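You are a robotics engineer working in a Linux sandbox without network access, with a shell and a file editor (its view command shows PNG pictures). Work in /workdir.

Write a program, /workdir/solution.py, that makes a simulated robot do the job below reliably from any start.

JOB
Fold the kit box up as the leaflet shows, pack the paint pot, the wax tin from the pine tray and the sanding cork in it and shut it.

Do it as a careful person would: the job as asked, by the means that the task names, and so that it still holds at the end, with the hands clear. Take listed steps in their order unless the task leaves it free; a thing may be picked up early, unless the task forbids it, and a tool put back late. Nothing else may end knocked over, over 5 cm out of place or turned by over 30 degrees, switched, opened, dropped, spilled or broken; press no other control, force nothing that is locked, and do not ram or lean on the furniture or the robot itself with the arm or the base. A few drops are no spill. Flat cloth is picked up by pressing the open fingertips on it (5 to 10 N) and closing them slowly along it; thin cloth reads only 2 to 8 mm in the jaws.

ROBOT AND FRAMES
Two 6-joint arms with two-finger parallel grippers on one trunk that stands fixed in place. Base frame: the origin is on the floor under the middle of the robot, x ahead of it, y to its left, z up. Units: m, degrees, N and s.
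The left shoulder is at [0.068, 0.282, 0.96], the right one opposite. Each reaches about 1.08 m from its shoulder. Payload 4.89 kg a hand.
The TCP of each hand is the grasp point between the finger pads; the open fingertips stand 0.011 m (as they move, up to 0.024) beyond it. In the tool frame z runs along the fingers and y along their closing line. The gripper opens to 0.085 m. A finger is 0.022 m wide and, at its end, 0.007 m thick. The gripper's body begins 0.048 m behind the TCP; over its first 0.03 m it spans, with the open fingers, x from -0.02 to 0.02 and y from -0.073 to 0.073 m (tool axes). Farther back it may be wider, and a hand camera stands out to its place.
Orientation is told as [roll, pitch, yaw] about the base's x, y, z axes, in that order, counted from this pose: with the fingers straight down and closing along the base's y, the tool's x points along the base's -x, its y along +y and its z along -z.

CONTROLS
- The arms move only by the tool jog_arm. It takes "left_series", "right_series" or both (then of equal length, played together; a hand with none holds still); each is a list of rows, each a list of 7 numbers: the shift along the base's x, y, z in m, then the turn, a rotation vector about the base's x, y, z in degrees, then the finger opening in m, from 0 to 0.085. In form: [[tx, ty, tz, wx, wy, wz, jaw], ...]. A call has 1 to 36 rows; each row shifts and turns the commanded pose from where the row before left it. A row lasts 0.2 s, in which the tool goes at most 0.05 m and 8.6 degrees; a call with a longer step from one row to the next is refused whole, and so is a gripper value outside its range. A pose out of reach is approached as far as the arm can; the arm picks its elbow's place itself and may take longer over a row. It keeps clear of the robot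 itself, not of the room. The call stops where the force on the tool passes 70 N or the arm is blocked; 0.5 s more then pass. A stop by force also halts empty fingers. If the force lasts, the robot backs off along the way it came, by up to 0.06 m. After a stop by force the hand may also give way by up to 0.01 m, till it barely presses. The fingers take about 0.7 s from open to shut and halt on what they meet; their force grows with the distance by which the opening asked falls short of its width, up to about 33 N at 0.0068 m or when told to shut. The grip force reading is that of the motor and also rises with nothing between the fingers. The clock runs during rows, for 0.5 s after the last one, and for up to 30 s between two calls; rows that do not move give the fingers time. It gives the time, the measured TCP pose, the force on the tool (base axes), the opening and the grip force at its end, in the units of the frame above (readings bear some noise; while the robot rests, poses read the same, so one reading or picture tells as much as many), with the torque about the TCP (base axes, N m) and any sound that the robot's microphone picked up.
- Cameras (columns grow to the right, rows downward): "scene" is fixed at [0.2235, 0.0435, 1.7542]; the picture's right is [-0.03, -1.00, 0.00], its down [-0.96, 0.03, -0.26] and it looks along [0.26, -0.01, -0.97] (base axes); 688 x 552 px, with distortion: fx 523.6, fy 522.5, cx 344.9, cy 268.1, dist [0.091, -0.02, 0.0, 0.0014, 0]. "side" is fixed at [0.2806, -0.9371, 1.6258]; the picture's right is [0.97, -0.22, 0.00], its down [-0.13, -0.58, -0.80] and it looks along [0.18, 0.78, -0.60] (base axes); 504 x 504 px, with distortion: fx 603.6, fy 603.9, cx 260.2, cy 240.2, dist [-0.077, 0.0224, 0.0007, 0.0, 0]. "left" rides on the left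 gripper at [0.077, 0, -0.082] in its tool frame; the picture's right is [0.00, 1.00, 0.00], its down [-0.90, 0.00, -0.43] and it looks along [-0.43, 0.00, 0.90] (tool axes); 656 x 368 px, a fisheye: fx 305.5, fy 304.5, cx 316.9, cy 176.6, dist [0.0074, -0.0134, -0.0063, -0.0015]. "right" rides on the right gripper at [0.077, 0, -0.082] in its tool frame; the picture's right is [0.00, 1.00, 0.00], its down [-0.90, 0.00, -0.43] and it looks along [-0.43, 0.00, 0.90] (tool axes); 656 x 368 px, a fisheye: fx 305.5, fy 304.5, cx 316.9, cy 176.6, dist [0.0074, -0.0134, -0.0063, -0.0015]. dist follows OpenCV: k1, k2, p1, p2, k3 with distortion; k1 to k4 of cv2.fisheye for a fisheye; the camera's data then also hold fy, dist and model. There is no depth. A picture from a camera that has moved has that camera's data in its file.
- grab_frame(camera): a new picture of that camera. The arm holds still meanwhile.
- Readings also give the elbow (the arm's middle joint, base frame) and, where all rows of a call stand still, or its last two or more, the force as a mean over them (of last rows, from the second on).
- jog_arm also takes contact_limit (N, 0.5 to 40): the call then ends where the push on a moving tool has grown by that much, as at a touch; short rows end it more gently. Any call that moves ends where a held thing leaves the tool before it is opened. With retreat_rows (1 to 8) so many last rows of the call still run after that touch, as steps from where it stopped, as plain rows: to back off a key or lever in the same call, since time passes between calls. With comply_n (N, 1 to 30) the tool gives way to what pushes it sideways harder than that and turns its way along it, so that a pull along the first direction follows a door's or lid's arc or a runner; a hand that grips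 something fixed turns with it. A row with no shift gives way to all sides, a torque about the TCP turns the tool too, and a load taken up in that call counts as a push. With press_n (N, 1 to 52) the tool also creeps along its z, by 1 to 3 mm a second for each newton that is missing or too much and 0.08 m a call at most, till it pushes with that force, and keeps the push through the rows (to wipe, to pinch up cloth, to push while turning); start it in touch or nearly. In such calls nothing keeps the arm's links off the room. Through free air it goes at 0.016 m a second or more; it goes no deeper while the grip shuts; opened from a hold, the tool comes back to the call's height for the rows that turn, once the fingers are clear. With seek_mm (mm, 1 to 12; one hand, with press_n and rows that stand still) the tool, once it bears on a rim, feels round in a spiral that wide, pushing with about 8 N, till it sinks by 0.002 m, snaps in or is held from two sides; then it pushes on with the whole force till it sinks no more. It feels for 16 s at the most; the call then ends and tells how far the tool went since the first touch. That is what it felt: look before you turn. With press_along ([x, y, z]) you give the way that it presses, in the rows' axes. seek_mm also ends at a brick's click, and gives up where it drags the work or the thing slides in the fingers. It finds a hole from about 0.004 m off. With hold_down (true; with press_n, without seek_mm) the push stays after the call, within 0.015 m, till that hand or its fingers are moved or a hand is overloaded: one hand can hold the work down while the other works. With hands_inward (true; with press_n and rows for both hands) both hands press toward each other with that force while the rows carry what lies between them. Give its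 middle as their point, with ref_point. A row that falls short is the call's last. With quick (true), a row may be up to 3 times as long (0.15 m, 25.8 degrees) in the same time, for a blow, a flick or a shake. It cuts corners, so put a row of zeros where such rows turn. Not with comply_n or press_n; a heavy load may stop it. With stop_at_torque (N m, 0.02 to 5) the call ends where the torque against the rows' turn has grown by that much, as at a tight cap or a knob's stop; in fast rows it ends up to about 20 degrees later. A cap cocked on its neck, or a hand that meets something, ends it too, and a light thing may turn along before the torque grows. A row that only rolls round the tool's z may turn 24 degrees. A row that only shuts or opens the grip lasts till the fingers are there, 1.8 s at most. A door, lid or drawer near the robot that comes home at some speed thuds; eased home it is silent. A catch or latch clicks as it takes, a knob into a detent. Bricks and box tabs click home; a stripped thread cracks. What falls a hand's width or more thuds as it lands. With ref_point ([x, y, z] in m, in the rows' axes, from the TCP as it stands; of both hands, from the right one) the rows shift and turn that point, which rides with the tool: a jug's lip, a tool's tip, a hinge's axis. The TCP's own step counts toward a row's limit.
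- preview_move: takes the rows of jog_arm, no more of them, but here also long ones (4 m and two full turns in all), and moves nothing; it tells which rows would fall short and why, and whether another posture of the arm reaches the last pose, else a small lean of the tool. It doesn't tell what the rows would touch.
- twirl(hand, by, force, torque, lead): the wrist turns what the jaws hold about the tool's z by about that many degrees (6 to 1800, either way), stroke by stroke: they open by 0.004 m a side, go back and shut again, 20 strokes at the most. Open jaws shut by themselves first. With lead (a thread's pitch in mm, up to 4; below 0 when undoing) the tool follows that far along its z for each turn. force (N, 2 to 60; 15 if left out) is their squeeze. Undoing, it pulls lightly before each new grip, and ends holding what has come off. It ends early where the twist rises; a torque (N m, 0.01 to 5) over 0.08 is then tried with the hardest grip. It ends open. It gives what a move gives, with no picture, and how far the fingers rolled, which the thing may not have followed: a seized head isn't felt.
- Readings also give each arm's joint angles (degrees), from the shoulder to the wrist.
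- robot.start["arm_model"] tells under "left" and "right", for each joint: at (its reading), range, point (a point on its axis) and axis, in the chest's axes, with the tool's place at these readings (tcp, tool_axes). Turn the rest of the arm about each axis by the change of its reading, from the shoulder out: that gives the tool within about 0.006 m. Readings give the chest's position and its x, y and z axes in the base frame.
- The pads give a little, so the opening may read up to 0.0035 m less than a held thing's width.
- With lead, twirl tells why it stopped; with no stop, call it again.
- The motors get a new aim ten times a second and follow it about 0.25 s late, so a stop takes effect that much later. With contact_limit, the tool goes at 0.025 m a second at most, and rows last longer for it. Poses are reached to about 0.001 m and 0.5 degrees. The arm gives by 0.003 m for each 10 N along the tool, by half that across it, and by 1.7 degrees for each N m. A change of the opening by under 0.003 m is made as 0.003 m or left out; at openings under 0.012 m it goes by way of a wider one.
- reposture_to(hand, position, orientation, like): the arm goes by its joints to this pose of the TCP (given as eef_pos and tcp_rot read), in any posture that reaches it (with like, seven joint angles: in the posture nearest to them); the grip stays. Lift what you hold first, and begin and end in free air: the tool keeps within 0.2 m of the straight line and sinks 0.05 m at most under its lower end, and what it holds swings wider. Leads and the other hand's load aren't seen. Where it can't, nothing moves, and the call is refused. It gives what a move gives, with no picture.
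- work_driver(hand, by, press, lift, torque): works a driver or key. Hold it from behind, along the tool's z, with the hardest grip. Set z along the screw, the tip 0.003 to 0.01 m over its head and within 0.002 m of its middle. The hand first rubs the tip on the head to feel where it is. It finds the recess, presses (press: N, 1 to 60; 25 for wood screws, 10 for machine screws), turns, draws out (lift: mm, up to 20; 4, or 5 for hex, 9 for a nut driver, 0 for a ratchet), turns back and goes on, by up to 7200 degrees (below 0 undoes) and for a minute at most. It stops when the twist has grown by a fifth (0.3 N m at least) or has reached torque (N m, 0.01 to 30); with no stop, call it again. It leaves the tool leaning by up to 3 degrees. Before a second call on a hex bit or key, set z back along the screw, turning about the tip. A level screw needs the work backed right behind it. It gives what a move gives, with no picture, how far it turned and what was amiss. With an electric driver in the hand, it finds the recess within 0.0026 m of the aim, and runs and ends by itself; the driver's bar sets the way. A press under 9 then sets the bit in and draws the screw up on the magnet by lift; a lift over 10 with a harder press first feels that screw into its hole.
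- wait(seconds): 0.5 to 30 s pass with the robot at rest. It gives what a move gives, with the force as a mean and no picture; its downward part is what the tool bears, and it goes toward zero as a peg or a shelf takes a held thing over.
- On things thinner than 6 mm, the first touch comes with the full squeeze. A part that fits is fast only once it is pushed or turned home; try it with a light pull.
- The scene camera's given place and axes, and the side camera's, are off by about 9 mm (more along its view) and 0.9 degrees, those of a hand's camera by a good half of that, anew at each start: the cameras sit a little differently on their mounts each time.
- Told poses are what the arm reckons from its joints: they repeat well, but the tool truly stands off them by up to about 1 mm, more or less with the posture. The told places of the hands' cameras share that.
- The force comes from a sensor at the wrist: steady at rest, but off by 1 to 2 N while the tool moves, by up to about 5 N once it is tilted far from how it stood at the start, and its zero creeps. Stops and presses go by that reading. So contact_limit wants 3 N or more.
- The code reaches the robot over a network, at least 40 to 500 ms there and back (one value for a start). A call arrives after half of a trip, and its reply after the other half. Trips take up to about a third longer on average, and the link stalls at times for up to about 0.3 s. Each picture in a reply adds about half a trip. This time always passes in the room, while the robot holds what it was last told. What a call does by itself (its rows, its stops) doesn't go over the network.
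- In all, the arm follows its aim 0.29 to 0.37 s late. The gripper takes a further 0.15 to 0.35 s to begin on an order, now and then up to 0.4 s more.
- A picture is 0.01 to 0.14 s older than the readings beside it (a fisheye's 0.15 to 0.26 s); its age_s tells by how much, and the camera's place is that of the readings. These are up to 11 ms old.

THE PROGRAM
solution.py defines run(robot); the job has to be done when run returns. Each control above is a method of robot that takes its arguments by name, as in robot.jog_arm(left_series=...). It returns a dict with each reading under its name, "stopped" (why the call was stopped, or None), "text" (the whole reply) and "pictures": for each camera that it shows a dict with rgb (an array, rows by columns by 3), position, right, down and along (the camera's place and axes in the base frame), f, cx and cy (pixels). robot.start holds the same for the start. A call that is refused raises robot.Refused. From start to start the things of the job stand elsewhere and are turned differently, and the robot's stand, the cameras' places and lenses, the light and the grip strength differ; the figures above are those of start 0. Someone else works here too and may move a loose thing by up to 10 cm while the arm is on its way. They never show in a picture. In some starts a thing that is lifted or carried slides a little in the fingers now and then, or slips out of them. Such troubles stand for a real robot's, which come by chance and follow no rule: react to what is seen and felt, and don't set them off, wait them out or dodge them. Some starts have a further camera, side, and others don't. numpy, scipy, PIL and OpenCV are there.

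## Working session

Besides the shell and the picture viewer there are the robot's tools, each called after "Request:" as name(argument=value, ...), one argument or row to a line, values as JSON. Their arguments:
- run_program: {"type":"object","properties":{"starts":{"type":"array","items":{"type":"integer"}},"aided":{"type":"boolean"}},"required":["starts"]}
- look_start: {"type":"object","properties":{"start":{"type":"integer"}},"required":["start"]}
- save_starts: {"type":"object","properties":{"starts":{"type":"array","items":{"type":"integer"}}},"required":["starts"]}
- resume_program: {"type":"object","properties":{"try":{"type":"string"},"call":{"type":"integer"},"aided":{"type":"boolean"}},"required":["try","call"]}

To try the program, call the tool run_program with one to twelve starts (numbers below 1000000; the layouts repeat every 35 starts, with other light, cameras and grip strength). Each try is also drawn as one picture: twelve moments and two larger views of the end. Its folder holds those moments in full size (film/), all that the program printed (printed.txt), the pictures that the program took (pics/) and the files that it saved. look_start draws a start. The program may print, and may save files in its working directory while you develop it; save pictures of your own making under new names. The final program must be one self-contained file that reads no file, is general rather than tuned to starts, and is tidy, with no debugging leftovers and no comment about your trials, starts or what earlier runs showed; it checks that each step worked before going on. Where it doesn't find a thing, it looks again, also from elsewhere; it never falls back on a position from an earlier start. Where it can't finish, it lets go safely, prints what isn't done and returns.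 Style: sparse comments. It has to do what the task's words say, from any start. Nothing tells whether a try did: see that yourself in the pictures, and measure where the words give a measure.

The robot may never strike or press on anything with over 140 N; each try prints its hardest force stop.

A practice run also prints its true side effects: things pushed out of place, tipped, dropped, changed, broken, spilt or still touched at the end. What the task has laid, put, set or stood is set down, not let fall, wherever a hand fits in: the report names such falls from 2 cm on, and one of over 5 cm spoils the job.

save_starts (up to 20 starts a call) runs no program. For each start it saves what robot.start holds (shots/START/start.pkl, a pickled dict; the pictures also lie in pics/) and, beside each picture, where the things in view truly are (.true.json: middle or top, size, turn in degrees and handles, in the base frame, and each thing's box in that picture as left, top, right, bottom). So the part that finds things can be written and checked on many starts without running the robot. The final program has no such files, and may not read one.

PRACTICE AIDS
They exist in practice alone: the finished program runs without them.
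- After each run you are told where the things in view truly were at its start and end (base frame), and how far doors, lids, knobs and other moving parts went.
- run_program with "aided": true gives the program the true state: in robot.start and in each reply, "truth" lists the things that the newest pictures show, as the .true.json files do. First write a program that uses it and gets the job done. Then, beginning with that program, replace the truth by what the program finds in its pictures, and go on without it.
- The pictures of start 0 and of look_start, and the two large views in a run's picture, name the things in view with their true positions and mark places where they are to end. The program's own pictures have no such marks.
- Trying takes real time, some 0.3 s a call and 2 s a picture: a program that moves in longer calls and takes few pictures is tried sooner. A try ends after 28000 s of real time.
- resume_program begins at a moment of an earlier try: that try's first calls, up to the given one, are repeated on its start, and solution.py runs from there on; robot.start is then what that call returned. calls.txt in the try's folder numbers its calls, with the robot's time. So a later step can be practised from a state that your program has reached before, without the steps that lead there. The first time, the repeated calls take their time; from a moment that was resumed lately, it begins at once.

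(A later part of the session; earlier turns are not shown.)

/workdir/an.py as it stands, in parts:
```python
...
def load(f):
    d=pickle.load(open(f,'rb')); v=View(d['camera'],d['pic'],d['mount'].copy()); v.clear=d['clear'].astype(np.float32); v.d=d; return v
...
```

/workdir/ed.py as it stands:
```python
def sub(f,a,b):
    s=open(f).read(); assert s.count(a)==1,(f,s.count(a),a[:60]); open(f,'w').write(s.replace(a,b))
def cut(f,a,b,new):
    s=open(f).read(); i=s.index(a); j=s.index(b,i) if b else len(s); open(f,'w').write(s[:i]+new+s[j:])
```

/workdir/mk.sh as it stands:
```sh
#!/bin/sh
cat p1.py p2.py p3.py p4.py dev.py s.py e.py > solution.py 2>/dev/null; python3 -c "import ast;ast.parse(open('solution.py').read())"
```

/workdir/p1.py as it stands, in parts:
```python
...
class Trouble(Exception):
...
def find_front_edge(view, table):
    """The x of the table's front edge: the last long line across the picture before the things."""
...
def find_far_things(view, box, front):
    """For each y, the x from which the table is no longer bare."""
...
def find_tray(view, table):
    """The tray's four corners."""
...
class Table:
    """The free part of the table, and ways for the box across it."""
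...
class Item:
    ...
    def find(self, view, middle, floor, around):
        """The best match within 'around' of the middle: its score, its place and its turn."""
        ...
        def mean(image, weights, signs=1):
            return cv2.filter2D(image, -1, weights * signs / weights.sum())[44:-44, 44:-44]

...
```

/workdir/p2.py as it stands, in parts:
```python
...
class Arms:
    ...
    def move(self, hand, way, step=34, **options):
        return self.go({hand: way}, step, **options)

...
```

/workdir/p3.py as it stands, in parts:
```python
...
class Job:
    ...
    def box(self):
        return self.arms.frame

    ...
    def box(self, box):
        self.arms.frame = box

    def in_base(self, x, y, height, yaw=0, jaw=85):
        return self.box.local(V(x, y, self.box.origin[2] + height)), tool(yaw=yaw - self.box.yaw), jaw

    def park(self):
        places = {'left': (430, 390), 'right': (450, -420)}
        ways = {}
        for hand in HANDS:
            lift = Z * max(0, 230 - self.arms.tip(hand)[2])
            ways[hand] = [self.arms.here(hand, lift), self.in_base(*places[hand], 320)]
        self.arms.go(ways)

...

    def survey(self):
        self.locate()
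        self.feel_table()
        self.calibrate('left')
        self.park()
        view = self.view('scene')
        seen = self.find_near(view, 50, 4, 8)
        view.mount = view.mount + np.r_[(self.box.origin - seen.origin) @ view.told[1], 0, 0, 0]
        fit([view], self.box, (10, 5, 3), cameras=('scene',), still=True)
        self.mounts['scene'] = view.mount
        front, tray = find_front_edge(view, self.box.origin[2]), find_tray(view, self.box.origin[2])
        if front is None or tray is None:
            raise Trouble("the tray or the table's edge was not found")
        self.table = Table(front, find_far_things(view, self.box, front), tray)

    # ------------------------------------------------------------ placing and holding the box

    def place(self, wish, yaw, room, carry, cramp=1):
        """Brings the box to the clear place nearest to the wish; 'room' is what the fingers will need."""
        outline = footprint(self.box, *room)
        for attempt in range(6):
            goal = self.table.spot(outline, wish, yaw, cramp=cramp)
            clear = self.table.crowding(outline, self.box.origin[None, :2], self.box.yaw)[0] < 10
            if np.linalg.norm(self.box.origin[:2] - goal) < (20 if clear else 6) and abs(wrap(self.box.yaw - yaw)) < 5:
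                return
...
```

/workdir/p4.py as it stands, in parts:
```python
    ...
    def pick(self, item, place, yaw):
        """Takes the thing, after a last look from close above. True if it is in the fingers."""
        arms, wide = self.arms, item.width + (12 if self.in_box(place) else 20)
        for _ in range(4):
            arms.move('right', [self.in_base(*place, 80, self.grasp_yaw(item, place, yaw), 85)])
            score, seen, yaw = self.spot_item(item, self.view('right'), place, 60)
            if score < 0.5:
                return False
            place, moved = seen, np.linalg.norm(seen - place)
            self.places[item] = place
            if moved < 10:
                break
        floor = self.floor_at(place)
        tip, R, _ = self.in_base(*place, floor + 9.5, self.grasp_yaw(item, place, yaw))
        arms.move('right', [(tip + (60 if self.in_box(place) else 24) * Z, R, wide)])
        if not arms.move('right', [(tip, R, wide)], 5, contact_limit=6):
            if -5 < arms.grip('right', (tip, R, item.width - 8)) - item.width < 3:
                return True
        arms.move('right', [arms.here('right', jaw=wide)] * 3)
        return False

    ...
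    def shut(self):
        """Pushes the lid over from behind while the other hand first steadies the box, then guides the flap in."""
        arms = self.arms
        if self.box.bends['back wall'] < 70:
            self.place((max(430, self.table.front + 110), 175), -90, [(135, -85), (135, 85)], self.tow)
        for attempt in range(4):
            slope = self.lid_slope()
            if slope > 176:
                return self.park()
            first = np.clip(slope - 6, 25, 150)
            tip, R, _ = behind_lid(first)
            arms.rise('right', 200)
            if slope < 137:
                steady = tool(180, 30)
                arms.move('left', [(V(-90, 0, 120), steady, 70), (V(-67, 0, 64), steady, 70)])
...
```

Request:
run_program(
  starts=[24,26,27,28,29,32,33],
  aided=true,
)

```text
start 24: the program ran to its end; ended at 960 s after 463 calls; force stops 0; side effects: none; picture: runs/052_start24/film.png
truly, at the start (base frame, m): kit box middle [0.463, 0.162, 0.741], turned -57.0 degrees; paint pot middle [0.44, -0.093, 0.756], turned 115.0 degrees; kit box inside top [0.464, 0.163, 0.742], turned -57.0 degrees; wax tin middle [0.371, -0.125, 0.754], turned 115.0 degrees; sanding cork middle [0.3, -0.158, 0.754], turned 115.0 degrees; kit box lid flap middle [0.694, 0.315, 0.741], turned to 0.0 degrees (shut 90.0, open 0.0); kit box lid middle [0.62, 0.266, 0.741], turned to 0.0 degrees (shut 90.0, open 0.0); kit box left lid wing middle [0.568, 0.352, 0.741], turned to 0.0 degrees (shut 90.0, open 0.0); kit box right lid wing middle [0.678, 0.185, 0.741], turned to 0.0 degrees (shut 90.0, open 0.0); yellow t-shirt middle [0.889, 0.306, 0.775], its own corners (two of the hem, then the upper outer ends) [[0.913, 0.246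, 0.741], [0.866, 0.297, 0.741], [0.9, 0.412, 0.741], [0.928, 0.33, 0.741]], the middle of its top edge [0.91, 0.322, 0.817], 17% lying open; kit box back wall middle [0.543, 0.215, 0.741], turned to -0.0 degrees (shut 90.0, open 0.0); kit box left back ear middle [0.482, 0.306, 0.741], turned to 0.0 degrees (shut 90.0, open 0.0); pine tray middle [0.369, -0.126, 0.746], turned 115.0 degrees; kit box right back ear middle [0.603, 0.123, 0.741], turned to 0.0 degrees (shut 90.0, open 0.0); box leaflet middle [0.864, -0.034, 0.873], turned -87.0 degrees; kit box right front ear middle [0.443, 0.018, 0.741], turned to -0.0 degrees (shut 90.0, open 0.0)
truly, at the end (base frame, m): kit box middle [0.433, 0.173, 0.741], turned -180.0 degrees; paint pot middle [0.466, 0.203, 0.754], turned 26.0 degrees; kit box inside top [0.433, 0.172, 0.742], turned -180.0 degrees; wax tin middle [0.462, 0.141, 0.752], turned 26.0 degrees; sanding cork middle [0.401, 0.17, 0.752], turned 90.0 degrees; kit box wall top middle [0.433, 0.241, 0.794], turned to 84.2 degrees (shut 90.0, open 0.0); kit box front wall middle [0.433, 0.243, 0.768], turned to 89.5 degrees (shut 90.0, open 0.0); kit box lid flap middle [0.433, 0.234, 0.772], turned to 87.7 degrees (shut 90.0, open 0.0); kit box inner wall middle [0.433, 0.238, 0.768], turned to 94.9 degrees (shut 90.0, open 0.0); kit box right front ear middle [0.378, 0.24, 0.768], turned to 89.6 degrees (shut 90.0, open 0.0); kit box left front ear middle [0.487, 0.241, 0.768], turned to 89.6 degrees (shut 90.0, open 0.0); kit box lid middle [0.433, 0.168, 0.794], turned to 92.1 degrees (shut 90.0, open 0.0); kit box right lid wing middle [0.352, 0.171, 0.774], turned to 88.0 degrees (shut 90.0, open 0.0); kit box left lid wing middle [0.513, 0.171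, 0.774], turned to 88.0 degrees (shut 90.0, open 0.0); kit box right side middle [0.349, 0.173, 0.768], turned to 89.2 degrees (shut 90.0, open 0.0); kit box left side middle [0.517, 0.173, 0.768], turned to 89.2 degrees (shut 90.0, open 0.0)
truly, parts that move: kit box lid flap turns from 90 (shut) to 0 (open) degrees: 0 at the start, 0 to 110.2 on the way, 87.7 at the end; kit box lid turns from 90 (shut) to 0 (open) degrees: 0 at the start, -2 to 92.1 on the way, 92.1 at the end; kit box left lid wing turns from 90 (shut) to 0 (open) degrees: 0 at the start, 0 to 148.3 on the way, 88 at the end; kit box right lid wing turns from 90 (shut) to 0 (open) degrees: 0 at the start, 0 to 149.2 on the way, 88 at the end; kit box back wall turns from 90 (shut) to 0 (open) degrees: -0 at the start, -0.1 to 90.5 on the way, 87.7 at the end; kit box left back ear turns from 90 (shut) to 0 (open) degrees: 0 at the start, -21 to 153.9 on the way, 89.5 at the end; kit box right back ear turns from 90 (shut) to 0 (open) degrees: 0 at the start, -22.2 to 154.6 on the way, 89.5 at the end; kit box right front ear turns from 90 (shut) to 0 (open) degrees: -0 at the start, -22.3 to 154.7 on the way, 89.6 at the end
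The box is folded, packed and shut.

start 26: the program ran to its end; ended at 957 s after 464 calls; force stops 0; side effects: none; picture: runs/052_start26/film.png
truly, at the start (base frame, m): kit box middle [0.441, 0.158, 0.741], turned -15.0 degrees; paint pot middle [0.307, -0.064, 0.756], turned -132.0 degrees; kit box inside top [0.441, 0.159, 0.742], turned -15.0 degrees; wax tin middle [0.364, -0.115, 0.754], turned -132.0 degrees; sanding cork middle [0.422, -0.167, 0.754], turned -132.0 degrees; kit box right lid wing middle [0.588, 0.318, 0.741], turned to 0.0 degrees (shut 90.0, open 0.0); yellow t-shirt middle [0.889, 0.306, 0.775], its own corners (two of the hem, then the upper outer ends) [[0.913, 0.246, 0.741], [0.866, 0.297, 0.741], [0.9, 0.412, 0.741], [0.928, 0.33, 0.741]], the middle of its top edge [0.91, 0.322, 0.817], 17% lying open; kit box right back ear middle [0.572, 0.222, 0.741], turned to 0.0 degrees (shut 90.0, open 0.0); kit box lid middle [0.49, 0.34, 0.741], turned to 0.0 degrees (shut 90.0, open 0.0); kit box lid flap middle [0.513, 0.426, 0.741], turned to 0.0 degrees (shut 90.0, open 0.0); kit box back wall middle [0.466, 0.251, 0.741], turned to -0.0 degrees (shut 90.0, open 0.0); kit box right side middle [0.547, 0.129, 0.741], turned to -0.0 degrees (shut 90.0, open 0.0); pine tray middle [0.365, -0.116, 0.746], turned -132.0 degrees; kit box left lid wing middle [0.394, 0.37, 0.741], turned to 0.0 degrees (shut 90.0, open 0.0); box leaflet middle [0.878, 0.0, 0.873], turned -89.0 degrees; kit box left back ear middle [0.36, 0.279, 0.741], turned to 0.0 degrees (shut 90.0, open 0.0)
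truly, at the end (base frame, m): kit box middle [0.432, 0.174, 0.741], turned -180.0 degrees; paint pot middle [0.463, 0.203, 0.754], turned 143.0 degrees; kit box inside top [0.432, 0.173, 0.742], turned -180.0 degrees; wax tin middle [0.461, 0.143, 0.752], turned 149.0 degrees; sanding cork middle [0.398, 0.172, 0.752], turned 90.0 degrees; kit box wall top middle [0.431, 0.242, 0.794], turned to 83.3 degrees (shut 90.0, open 0.0); kit box front wall middle [0.431, 0.244, 0.768], turned to 89.5 degrees (shut 90.0, open 0.0); kit box lid flap middle [0.431, 0.235, 0.771], turned to 87.4 degrees (shut 90.0, open 0.0); kit box inner wall middle [0.431, 0.239, 0.768], turned to 95.9 degrees (shut 90.0, open 0.0); kit box right front ear middle [0.377, 0.241, 0.768], turned to 89.6 degrees (shut 90.0, open 0.0); kit box left front ear middle [0.486, 0.242, 0.768], turned to 89.6 degrees (shut 90.0, open 0.0); kit box lid middle [0.432, 0.169, 0.794], turned to 92.5 degrees (shut 90.0, open 0.0); kit box right lid wing middle [0.351, 0.172, 0.773], turned to 88.0 degrees (shut 90.0, open 0.0); kit box left lid wing middle [0.512, 0.172, 0.773], turned to 88.0 degrees (shut 90.0, open 0.0); kit box right side middle [0.348, 0.174, 0.768], turned to 89.3 degrees (shut 90.0, open 0.0); kit box left side middle [0.515, 0.175, 0.768], turned to 89.3 degrees (shut 90.0, open 0.0)
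truly, parts that move: kit box right lid wing turns from 90 (shut) to 0 (open) degrees: 0 at the start, 0 to 148.1 on the way, 88 at the end; kit box right back ear turns from 90 (shut) to 0 (open) degrees: 0 at the start, -19.6 to 154.4 on the way, 89.5 at the end; kit box lid turns from 90 (shut) to 0 (open) degrees: 0 at the start, -2 to 92.5 on the way, 92.5 at the end; kit box lid flap turns from 90 (shut) to 0 (open) degrees: 0 at the start, 0 to 110.2 on the way, 87.4 at the end; kit box back wall turns from 90 (shut) to 0 (open) degrees: -0 at the start, -0.1 to 90.5 on the way, 87.7 at the end; kit box right side turns from 90 (shut) to 0 (open) degrees: -0 at the start, -0 to 146.2 on the way, 89.3 at the end; kit box left lid wing turns from 90 (shut) to 0 (open) degrees: 0 at the start, 0 to 148.7 on the way, 88 at the end; kit box left back ear turns from 90 (shut) to 0 (open) degrees: 0 at the start, -23.4 to 153.6 on the way, 89.5 at the end
The box is folded, packed and shut.

start 27: the program ran to its end; ended at 887 s after 465 calls; force stops 0; side effects: none; picture: runs/052_start27/film.png
truly, at the start (base frame, m): kit box middle [0.487, 0.224, 0.741], turned -101.0 degrees; paint pot middle [0.281, -0.187, 0.756], turned -66.0 degrees; kit box inside top [0.488, 0.223, 0.742], turned -101.0 degrees; wax tin middle [0.35, -0.157, 0.754], turned -66.0 degrees; sanding cork middle [0.422, -0.125, 0.754], turned -66.0 degrees; kit box back wall middle [0.582, 0.206, 0.741], turned to -0.0 degrees (shut 90.0, open 0.0); kit box left side middle [0.507, 0.332, 0.741], turned to -0.0 degrees (shut 90.0, open 0.0); kit box front wall middle [0.392, 0.242, 0.741], turned to -0.0 degrees (shut 90.0, open 0.0); kit box right side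 middle [0.467, 0.115, 0.741], turned to -0.0 degrees (shut 90.0, open 0.0); kit box left back ear middle [0.601, 0.314, 0.741], turned to 0.0 degrees (shut 90.0, open 0.0); kit box right back ear middle [0.561, 0.098, 0.741], turned to 0.0 degrees (shut 90.0, open 0.0); kit box wall top middle [0.364, 0.247, 0.741], turned to -0.0 degrees (shut 90.0, open 0.0); kit box left front ear middle [0.413, 0.349, 0.741], turned to -0.0 degrees (shut 90.0, open 0.0); kit box lid middle [0.673, 0.189, 0.741], turned to 0.0 degrees (shut 90.0, open 0.0); kit box right front ear middle [0.372, 0.134, 0.741], turned to -0.0 degrees (shut 90.0, open 0.0); kit box inner wall middle [0.336, 0.252, 0.741], turned to 0.0 degrees (shut 90.0, open 0.0)
truly, at the end (base frame, m): kit box middle [0.43, 0.175, 0.741], turned 180.0 degrees; paint pot middle [0.46, 0.205, 0.754], turned -156.0 degrees; kit box inside top [0.43, 0.174, 0.742], turned 180.0 degrees; wax tin middle [0.458, 0.143, 0.752], turned -156.0 degrees; sanding cork middle [0.397, 0.175, 0.752], turned -90.0 degrees; kit box wall top middle [0.43, 0.242, 0.794], turned to 83.6 degrees (shut 90.0, open 0.0); kit box lid flap middle [0.43, 0.236, 0.773], turned to 88.6 degrees (shut 90.0, open 0.0); kit box front wall middle [0.43, 0.245, 0.768], turned to 89.5 degrees (shut 90.0, open 0.0); kit box inner wall middle [0.43, 0.24, 0.768], turned to 95.6 degrees (shut 90.0, open 0.0); kit box right front ear middle [0.376, 0.242, 0.768], turned to 89.6 degrees (shut 90.0, open 0.0); kit box left front ear middle [0.485, 0.242, 0.768], turned to 89.6 degrees (shut 90.0, open 0.0); kit box lid middle [0.43, 0.169, 0.795], turned to 91.2 degrees (shut 90.0, open 0.0); kit box right lid wing middle [0.349, 0.174, 0.775], turned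 to 88.0 degrees (shut 90.0, open 0.0); kit box left lid wing middle [0.511, 0.173, 0.775], turned to 88.0 degrees (shut 90.0, open 0.0); kit box right side middle [0.346, 0.175, 0.768], turned to 89.2 degrees (shut 90.0, open 0.0); kit box left side middle [0.514, 0.174, 0.768], turned to 89.2 degrees (shut 90.0, open 0.0)
truly, parts that move: kit box back wall turns from 90 (shut) to 0 (open) degrees: -0 at the start, -0.4 to 90.5 on the way, 87.9 at the end; kit box left side turns from 90 (shut) to 0 (open) degrees: -0 at the start, -0 to 145.3 on the way, 89.2 at the end; kit box front wall turns from 90 (shut) to 0 (open) degrees: -0 at the start, -0 to 90.5 on the way, 89.5 at the end; kit box right side turns from 90 (shut) to 0 (open) degrees: -0 at the start, -0 to 145.5 on the way, 89.2 at the end; kit box left back ear turns from 90 (shut) to 0 (open) degrees: 0 at the start, -16.9 to 156.6 on the way, 89.5 at the end; kit box right back ear turns from 90 (shut) to 0 (open) degrees: 0 at the start, -17.6 to 153.7 on the way, 89.5 at the end; kit box wall top turns from 90 (shut) to 0 (open) degrees: -0 at the start, -0 to 87.9 on the way, 83.6 at the end; kit box left front ear turns from 90 (shut) to 0 (open) degrees: -0 at the start, -17 to 155.7 on the way, 89.6 at the end
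The box is folded, packed and shut.

start 28: the program ran to its end; ended at 986 s after 467 calls; force stops 0; side effects: none; picture: runs/052_start28/film.png
truly, at the start (base frame, m): kit box middle [0.407, 0.132, 0.741], turned -119.0 degrees; paint pot middle [0.503, -0.138, 0.756], turned 65.0 degrees; kit box inside top [0.408, 0.131, 0.742], turned -119.0 degrees; wax tin middle [0.434, -0.106, 0.754], turned 65.0 degrees; sanding cork middle [0.363, -0.073, 0.754], turned 65.0 degrees; kit box left back ear middle [0.544, 0.181, 0.741], turned to 0.0 degrees (shut 90.0, open 0.0); kit box left lid wing middle [0.624, 0.126, 0.741], turned to 0.0 degrees (shut 90.0, open 0.0); kit box left side middle [0.46, 0.228, 0.741], turned to -0.0 degrees (shut 90.0, open 0.0); pine tray middle [0.432, -0.105, 0.746], turned 65.0 degrees; kit box back wall middle [0.491, 0.085, 0.741], turned to -0.0 degrees (shut 90.0, open 0.0); kit box lid middle [0.572, 0.04, 0.741], turned to 0.0 degrees (shut 90.0, open 0.0); kit box right lid wing middle [0.526, -0.049, 0.741], turned to 0.0 degrees (shut 90.0, open 0.0); kit box left front ear middle [0.376, 0.275, 0.741], turned to -0.0 degrees (shut 90.0, open 0.0); kit box lid flap middle [0.649, -0.003, 0.741], turned to 0.0 degrees (shut 90.0, open 0.0); kit box right back ear middle [0.437, -0.01, 0.741], turned to 0.0 degrees (shut 90.0, open 0.0); kit box front wall middle [0.323, 0.179, 0.741], turned to -0.0 degrees (shut 90.0, open 0.0)
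truly, at the end (base frame, m): kit box middle [0.431, 0.175, 0.741], turned -180.0 degrees; paint pot middle [0.461, 0.204, 0.754], turned -25.0 degrees; kit box inside top [0.431, 0.174, 0.742], turned -180.0 degrees; wax tin middle [0.46, 0.142, 0.752], turned -24.0 degrees; sanding cork middle [0.398, 0.173, 0.752], turned -90.0 degrees; kit box wall top middle [0.43, 0.243, 0.794], turned to 83.2 degrees (shut 90.0, open 0.0); kit box front wall middle [0.43, 0.245, 0.768], turned to 89.5 degrees (shut 90.0, open 0.0); kit box lid flap middle [0.43, 0.237, 0.77], turned to 87.2 degrees (shut 90.0, open 0.0); kit box inner wall middle [0.43, 0.24, 0.768], turned to 95.9 degrees (shut 90.0, open 0.0); kit box right front ear middle [0.376, 0.243, 0.768], turned to 89.6 degrees (shut 90.0, open 0.0); kit box left front ear middle [0.485, 0.243, 0.768], turned to 89.6 degrees (shut 90.0, open 0.0); kit box lid middle [0.431, 0.17, 0.793], turned to 92.7 degrees (shut 90.0, open 0.0); kit box right lid wing middle [0.35, 0.173, 0.773], turned to 88.0 degrees (shut 90.0, open 0.0); kit box left lid wing middle [0.511, 0.174, 0.773], turned to 88.0 degrees (shut 90.0, open 0.0); kit box right side middle [0.347, 0.175, 0.768], turned to 89.3 degrees (shut 90.0, open 0.0); kit box left side middle [0.514, 0.176, 0.768], turned to 89.3 degrees (shut 90.0, open 0.0)
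truly, parts that move: kit box left back ear turns from 90 (shut) to 0 (open) degrees: 0 at the start, -14 to 156.9 on the way, 89.7 at the end; kit box left lid wing turns from 90 (shut) to 0 (open) degrees: 0 at the start, 0 to 143.8 on the way, 88 at the end; kit box left side turns from 90 (shut) to 0 (open) degrees: -0 at the start, -0 to 144.6 on the way, 89.3 at the end; kit box back wall turns from 90 (shut) to 0 (open) degrees: -0 at the start, -0.2 to 90.5 on the way, 87.9 at the end; kit box lid turns from 90 (shut) to 0 (open) degrees: 0 at the start, -2.8 to 92.7 on the way, 92.7 at the end; kit box right lid wing turns from 90 (shut) to 0 (open) degrees: 0 at the start, 0 to 147.3 on the way, 88 at the end; kit box left front ear turns from 90 (shut) to 0 (open) degrees: -0 at the start, -14.1 to 155.2 on the way, 89.6 at the end; kit box lid flap turns from 90 (shut) to 0 (open) degrees: 0 at the start, 0 to 107.8 on the way, 87.2 at the end
The box is folded, packed and shut.

start 29: the program ran to its end; ended at 940 s after 467 calls; force stops 0; side effects: none; picture: runs/052_start29/film.png
truly, at the start (base frame, m): kit box middle [0.446, 0.186, 0.741], turned -90.0 degrees; paint pot middle [0.308, -0.203, 0.756], turned -24.0 degrees; kit box inside top [0.447, 0.186, 0.742], turned -90.0 degrees; wax tin middle [0.339, -0.134, 0.754], turned -24.0 degrees; sanding cork middle [0.371, -0.063, 0.754], turned -24.0 degrees; kit box left lid wing middle [0.638, 0.286, 0.741], turned to 0.0 degrees (shut 90.0, open 0.0); kit box lid middle [0.635, 0.186, 0.741], turned to 0.0 degrees (shut 90.0, open 0.0); kit box left back ear middle [0.542, 0.296, 0.741], turned to 0.0 degrees (shut 90.0, open 0.0); kit box back wall middle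 [0.542, 0.186, 0.741], turned to -0.0 degrees (shut 90.0, open 0.0); kit box lid flap middle [0.723, 0.186, 0.741], turned to 0.0 degrees (shut 90.0, open 0.0); kit box right lid wing middle [0.638, 0.085, 0.741], turned to 0.0 degrees (shut 90.0, open 0.0); kit box right back ear middle [0.541, 0.076, 0.741], turned to 0.0 degrees (shut 90.0, open 0.0); kit box left side middle [0.446, 0.296, 0.741], turned to -0.0 degrees (shut 90.0, open 0.0); pine tray middle [0.34, -0.132, 0.746], turned -24.0 degrees; yellow t-shirt middle [0.889, 0.306, 0.775], its own corners (two of the hem, then the upper outer ends) [[0.913, 0.246, 0.741], [0.866, 0.297, 0.741], [0.9, 0.412, 0.741], [0.928, 0.33, 0.741]], the middle of its top edge [0.91, 0.322, 0.817], 17% lying open; kit box right side middle [0.446, 0.076, 0.741], turned to -0.0 degrees (shut 90.0, open 0.0)
truly, at the end (base frame, m): kit box middle [0.431, 0.174, 0.741], turned -180.0 degrees; paint pot middle [0.463, 0.202, 0.754], turned -144.0 degrees; kit box inside top [0.431, 0.173, 0.742], turned -180.0 degrees; wax tin middle [0.462, 0.141, 0.752], turned -144.0 degrees; sanding cork middle [0.399, 0.173, 0.752], turned -90.0 degrees; kit box wall top middle [0.431, 0.242, 0.794], turned to 87.6 degrees (shut 90.0, open 0.0); kit box front wall middle [0.431, 0.244, 0.768], turned to 89.5 degrees (shut 90.0, open 0.0); kit box lid flap middle [0.431, 0.236, 0.77], turned to 87.0 degrees (shut 90.0, open 0.0); kit box inner wall middle [0.431, 0.239, 0.768], turned to 91.6 degrees (shut 90.0, open 0.0); kit box right front ear middle [0.376, 0.242, 0.768], turned to 89.6 degrees (shut 90.0, open 0.0); kit box left front ear middle [0.485, 0.242, 0.768], turned to 89.6 degrees (shut 90.0, open 0.0); kit box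 lid middle [0.431, 0.169, 0.793], turned to 92.8 degrees (shut 90.0, open 0.0); kit box right lid wing middle [0.35, 0.172, 0.773], turned to 88.0 degrees (shut 90.0, open 0.0); kit box left lid wing middle [0.512, 0.172, 0.773], turned to 88.0 degrees (shut 90.0, open 0.0); kit box right side middle [0.347, 0.174, 0.768], turned to 89.4 degrees (shut 90.0, open 0.0); kit box left side middle [0.515, 0.174, 0.768], turned to 89.4 degrees (shut 90.0, open 0.0)
truly, parts that move: kit box left lid wing turns from 90 (shut) to 0 (open) degrees: 0 at the start, 0 to 147.1 on the way, 88 at the end; kit box lid turns from 90 (shut) to 0 (open) degrees: 0 at the start, -2.7 to 92.8 on the way, 92.8 at the end; kit box left back ear turns from 90 (shut) to 0 (open) degrees: 0 at the start, -19.9 to 154.4 on the way, 89.5 at the end; kit box back wall turns from 90 (shut) to 0 (open) degrees: -0 at the start, -1.2 to 90.5 on the way, 87.8 at the end; kit box lid flap turns from 90 (shut) to 0 (open) degrees: 0 at the start, 0 to 108.6 on the way, 87 at the end; kit box right lid wing turns from 90 (shut) to 0 (open) degrees: 0 at the start, 0 to 149.3 on the way, 88 at the end; kit box right back ear turns from 90 (shut) to 0 (open) degrees: 0 at the start, -19.1 to 155.8 on the way, 89.5 at the end; kit box left side turns from 90 (shut) to 0 (open) degrees: -0 at the start, -0 to 146.3 on the way, 89.4 at the end
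The box is folded, packed and shut.

start 32: the program ran to its end; ended at 948 s after 477 calls; force stops 0; side effects: none; picture: runs/052_start32/film.png
truly, at the start (base frame, m): kit box middle [0.564, 0.189, 0.741], turned 13.0 degrees; paint pot middle [0.534, -0.112, 0.756], turned 109.0 degrees; kit box inside top [0.564, 0.19, 0.742], turned 13.0 degrees; wax tin middle [0.462, -0.137, 0.754], turned 109.0 degrees; sanding cork middle [0.388, -0.162, 0.754], turned 109.0 degrees; kit box right back ear middle [0.649, 0.307, 0.741], turned to 0.0 degrees (shut 90.0, open 0.0); kit box right lid wing middle [0.617, 0.399, 0.741], turned to 0.0 degrees (shut 90.0, open 0.0); kit box right side middle [0.671, 0.214, 0.741], turned to -0.0 degrees (shut 90.0, open 0.0); pine tray middle [0.46, -0.138, 0.746], turned 109.0 degrees; kit box back wall middle [0.542, 0.283, 0.741], turned to -0.0 degrees (shut 90.0, open 0.0); kit box lid middle [0.521, 0.373, 0.741], turned to 0.0 degrees (shut 90.0, open 0.0); kit box right front ear middle [0.693, 0.12, 0.741], turned to -0.0 degrees (shut 90.0, open 0.0); kit box lid flap middle [0.5, 0.459, 0.741], turned to 0.0 degrees (shut 90.0, open 0.0); yellow t-shirt middle [0.989, 0.306, 0.775], its own corners (two of the hem, then the upper outer ends) [[1.013, 0.246, 0.741], [0.966, 0.297, 0.741], [1.0, 0.412, 0.741], [1.028, 0.33, 0.741]], the middle of its top edge [1.01, 0.322, 0.817], 17% lying open; kit box front wall middle [0.586, 0.095, 0.741], turned to -0.0 degrees (shut 90.0, open 0.0); kit box left lid wing middle [0.422, 0.353, 0.741], turned to 0.0 degrees (shut 90.0, open 0.0)
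truly, at the end (base frame, m): kit box middle [0.43, 0.174, 0.741], turned -180.0 degrees; paint pot middle [0.461, 0.202, 0.754], turned 19.0 degrees; kit box inside top [0.43, 0.173, 0.742], turned -180.0 degrees; wax tin middle [0.46, 0.142, 0.752], turned 20.0 degrees; sanding cork middle [0.396, 0.175, 0.752], turned 91.0 degrees; kit box wall top middle [0.429, 0.242, 0.794], turned to 84.3 degrees (shut 90.0, open 0.0); kit box front wall middle [0.429, 0.244, 0.768], turned to 89.5 degrees (shut 90.0, open 0.0); kit box lid flap middle [0.429, 0.236, 0.771], turned to 87.4 degrees (shut 90.0, open 0.0); kit box inner wall middle [0.429, 0.239, 0.768], turned to 94.9 degrees (shut 90.0, open 0.0); kit box left front ear middle [0.484, 0.242, 0.768], turned to 89.6 degrees (shut 90.0, open 0.0); kit box right front ear middle [0.375, 0.241, 0.768], turned to 89.6 degrees (shut 90.0, open 0.0); kit box lid middle [0.43, 0.169, 0.794], turned to 92.5 degrees (shut 90.0, open 0.0); kit box left lid wing middle [0.511, 0.173, 0.773], turned to 88.0 degrees (shut 90.0, open 0.0); kit box right lid wing middle [0.349, 0.171, 0.773], turned to 88.0 degrees (shut 90.0, open 0.0); kit box left side middle [0.514, 0.175, 0.768], turned to 89.3 degrees (shut 90.0, open 0.0); kit box right side middle [0.346, 0.174, 0.768], turned to 89.3 degrees (shut 90.0, open 0.0)
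truly, parts that move: kit box right back ear turns from 90 (shut) to 0 (open) degrees: 0 at the start, -18.3 to 154.8 on the way, 89.5 at the end; kit box right lid wing turns from 90 (shut) to 0 (open) degrees: 0 at the start, 0 to 147.1 on the way, 88 at the end; kit box right side turns from 90 (shut) to 0 (open) degrees: -0 at the start, -0 to 145.7 on the way, 89.3 at the end; kit box back wall turns from 90 (shut) to 0 (open) degrees: -0 at the start, -0.1 to 90.5 on the way, 87.7 at the end; kit box lid turns from 90 (shut) to 0 (open) degrees: 0 at the start, -1.2 to 92.5 on the way, 92.5 at the end; kit box right front ear turns from 90 (shut) to 0 (open) degrees: -0 at the start, -18.3 to 155.6 on the way, 89.6 at the end; kit box lid flap turns from 90 (shut) to 0 (open) degrees: 0 at the start, 0 to 109.3 on the way, 87.4 at the end; kit box front wall turns from 90 (shut) to 0 (open) degrees: -0 at the start, -0 to 90.5 on the way, 89.5 at the end
The box is folded, packed and shut.

start 33: the program ran to its end; ended at 874 s after 464 calls; force stops 0; side effects: none; picture: runs/052_start33/film.png
truly, at the start (base frame, m): kit box middle [0.529, 0.162, 0.741], turned -126.0 degrees; paint pot middle [0.46, -0.228, 0.756], turned 0.0 degrees; kit box inside top [0.53, 0.161, 0.742], turned -126.0 degrees; wax tin middle [0.46, -0.152, 0.754], turned 0.0 degrees; sanding cork middle [0.46, -0.074, 0.754], turned 0.0 degrees; pine tray middle [0.46, -0.15, 0.746], turned 0.0 degrees; kit box left side middle [0.595, 0.251, 0.741], turned to -0.0 degrees (shut 90.0, open 0.0); kit box left front ear middle [0.517, 0.308, 0.741], turned to -0.0 degrees (shut 90.0, open 0.0); kit box left back ear middle [0.671, 0.194, 0.741],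 turned to 0.0 degrees (shut 90.0, open 0.0); kit box front wall middle [0.452, 0.219, 0.741], turned to -0.0 degrees (shut 90.0, open 0.0); kit box back wall middle [0.607, 0.105, 0.741], turned to -0.0 degrees (shut 90.0, open 0.0); kit box wall top middle [0.429, 0.236, 0.741], turned to -0.0 degrees (shut 90.0, open 0.0); kit box inner wall middle [0.406, 0.253, 0.741], turned to 0.0 degrees (shut 90.0, open 0.0); kit box right side middle [0.464, 0.073, 0.741], turned to -0.0 degrees (shut 90.0, open 0.0); kit box left lid wing middle [0.744, 0.129, 0.741], turned to 0.0 degrees (shut 90.0, open 0.0); kit box lid middle [0.681, 0.05, 0.741], turned to 0.0 degrees (shut 90.0, open 0.0)
truly, at the end (base frame, m): kit box middle [0.432, 0.172, 0.741], turned -180.0 degrees; paint pot middle [0.464, 0.201, 0.754], turned -35.0 degrees; kit box inside top [0.432, 0.171, 0.742], turned -180.0 degrees; wax tin middle [0.463, 0.139, 0.752], turned -34.0 degrees; sanding cork middle [0.401, 0.172, 0.752], turned -90.0 degrees; kit box wall top middle [0.432, 0.24, 0.794], turned to 84.2 degrees (shut 90.0, open 0.0); kit box lid flap middle [0.432, 0.233, 0.774], turned to 88.6 degrees (shut 90.0, open 0.0); kit box front wall middle [0.432, 0.242, 0.768], turned to 89.5 degrees (shut 90.0, open 0.0); kit box inner wall middle [0.432, 0.237, 0.768], turned to 95.0 degrees (shut 90.0, open 0.0); kit box right front ear middle [0.378, 0.239, 0.768], turned to 89.6 degrees (shut 90.0, open 0.0); kit box left front ear middle [0.487, 0.24, 0.768], turned to 89.6 degrees (shut 90.0, open 0.0); kit box lid middle [0.432, 0.166, 0.795], turned to 91.1 degrees (shut 90.0, open 0.0); kit box right lid wing middle [0.352, 0.17, 0.775], turned to 88.0 degrees (shut 90.0, open 0.0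); kit box left lid wing middle [0.513, 0.171, 0.775], turned to 88.0 degrees (shut 90.0, open 0.0); kit box right side middle [0.349, 0.172, 0.768], turned to 89.1 degrees (shut 90.0, open 0.0); kit box left side middle [0.516, 0.172, 0.768], turned to 89.1 degrees (shut 90.0, open 0.0)
truly, parts that move: kit box left side turns from 90 (shut) to 0 (open) degrees: -0 at the start, -0 to 145.3 on the way, 89.1 at the end; kit box left front ear turns from 90 (shut) to 0 (open) degrees: -0 at the start, -17 to 154.7 on the way, 89.6 at the end; kit box left back ear turns from 90 (shut) to 0 (open) degrees: 0 at the start, -16.9 to 154 on the way, 89.5 at the end; kit box front wall turns from 90 (shut) to 0 (open) degrees: -0 at the start, -0 to 90.5 on the way, 89.5 at the end; kit box back wall turns from 90 (shut) to 0 (open) degrees: -0 at the start, -0.3 to 90.5 on the way, 87.7 at the end; kit box wall top turns from 90 (shut) to 0 (open) degrees: -0 at the start, -0 to 87.7 on the way, 84.2 at the end; kit box inner wall turns from 90 (shut) to 0 (open) degrees: 0 at the start, 0 to 126.4 on the way, 95 at the end; kit box right side turns from 90 (shut) to 0 (open) degrees: -0 at the start, -0 to 145.9 on the way, 89.1 at the end
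The box is folded, packed and shut.
```

```bash
cd /workdir; cat > t9.py <<'EOF'
import pickle,glob,numpy as np
for r in sorted(glob.glob('runs/04[789]_start*')+glob.glob('runs/05*_start*')):
    first={}; out=[]; last=None
    for f in sorted(glob.glob(r+'/v*.pkl')):
        d=pickle.load(open(f,'rb'))
        for n in ('paint pot','wax tin','sanding cork','pine tray'):
            t=d['things'].get(n)
            if t:
                c=1000*np.array(t['centre'][:2])
                if n in first and np.linalg.norm(c-first[n])>6 and c[1]<100: out.append((f[-7:-4],n,(c-first[n]).round().tolist()))
                first[n]=c
        if d['true']:
            e=np.linalg.norm(d['true'][0][:2]-d['box'][0][:2])
            if e>14 and int(f[-7:-4])>6: out.append((f[-7:-4],'box',d['by'],round(e)))
    if out: print(r[5:],out)
EOF
python3 t9.py; cat p1.py p2.py p3.py p4.py > /tmp/f.py; python3 -m pyflakes /tmp/f.py 2>&1 | head; python3 - <<'EOF'
import ast,re
s=open('/tmp/f.py').read(); t=ast.parse(s)
names=[n.name for n in ast.walk(t) if isinstance(n,(ast.FunctionDef,ast.ClassDef))]+[x.id for n in t.body if isinstance(n,ast.Assign) for tg in n.targets for x in ast.walk(tg) if isinstance(x,ast.Name)]
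print([n for n in names if len(re.findall(r'\b'+n+r'\b',s))<2])
for f in ast.walk(t):
    if isinstance(f,ast.FunctionDef):
        st={x.id for x in ast.walk(f) if isinstance(x,ast.Name) and isinstance(x.ctx,ast.Store)}|{a.arg for a in f.args.args}
        ld={x.id for x in ast.walk(f) if isinstance(x,ast.Name) and isinstance(x.ctx,ast.Load)}
        u=st-ld-{'_','self'}
        if u: print(f.name,u)
print(max(map(len,s.split('\n'))), sum(len(l)>130 for l in s.split('\n')))
EOF
```

```text
047_start23 [('229', 'box', 'locate', 31)]
048_start2 [('046', 'box', 'overlook', 19)]
048_start9 [('435', 'wax tin', [-12.0, 3.0])]
049_start30 [('046', 'box', 'overlook', 26)]
049_start31 [('419', 'sanding cork', [-77.0, 120.0])]
050_start1 [('047', 'box', 'locate', 33)]
050_start5 [('451', 'box', 'locate', 160)]
051_start19 [('045', 'box', 'overlook', 28)]
051_start20 [('046', 'box', 'overlook', 16)]
052_start26 [('046', 'box', 'overlook', 15)]
052_start32 [('047', 'box', 'overlook', 22)]
052_start33 [('046', 'box', 'overlook', 15)]
python3.13: No module named pyflakes
[]
shut {'attempt'}
142 13
```

```bash
cd /workdir && cat > x.py <<'EOF'
from ed import *
sub('p3.py',"""    def survey(self):
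""","""    def seek(self, what, find, view):
        \"\"\"What 'find' makes of this view or, failing that, of views from the right hand.\"\"\"
        stations = [(400, -190, 90), (420, 60, 90), (340, -120, 0)]
        while (found := find(view, self.box.origin[2])) is None:
            if not stations:
                raise Trouble(f'{what} was not found')
            x, y, yaw = stations.pop(0)
            self.arms.move('right', [self.in_base(x, y, 300, yaw)])
            view = self.view('right')
        return found

    def survey(self):
""")
cut('p3.py',"        front, tray = find_front_edge(view","\n    # ------------------------------------------------------------ placing","""        front = self.seek("the table's edge", find_front_edge, view)
        self.table = Table(front, find_far_things(view, self.box, front), self.seek('the tray', find_tray, view))
""")
sub('p4.py',"""        for attempt in range(4):
            slope""","""        for _ in range(4):
            slope""")
EOF
python3 x.py; cat > e.py <<'EOF'
def run(robot):
    j=Job(robot); j.park(); v=j.view('scene')
    f0,t0=find_front_edge(v,740),find_tray(v,740)
    out=[f0, None if t0 is None else t0.mean(0).round()]
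    for x,y,yaw in [(400, -190, 90), (420, 60, 90), (340, -120, 0)]:
        j.arms.move('right',[j.in_base(x,y,300,yaw)]); v=j.view('right')
        t=find_tray(v,740); out+=['|',find_front_edge(v,740),None if t is None else t.mean(0).round()]
    print(*out)
    j.park()
EOF
: > s.py; ./mk.sh
```

```text
(no output)
```

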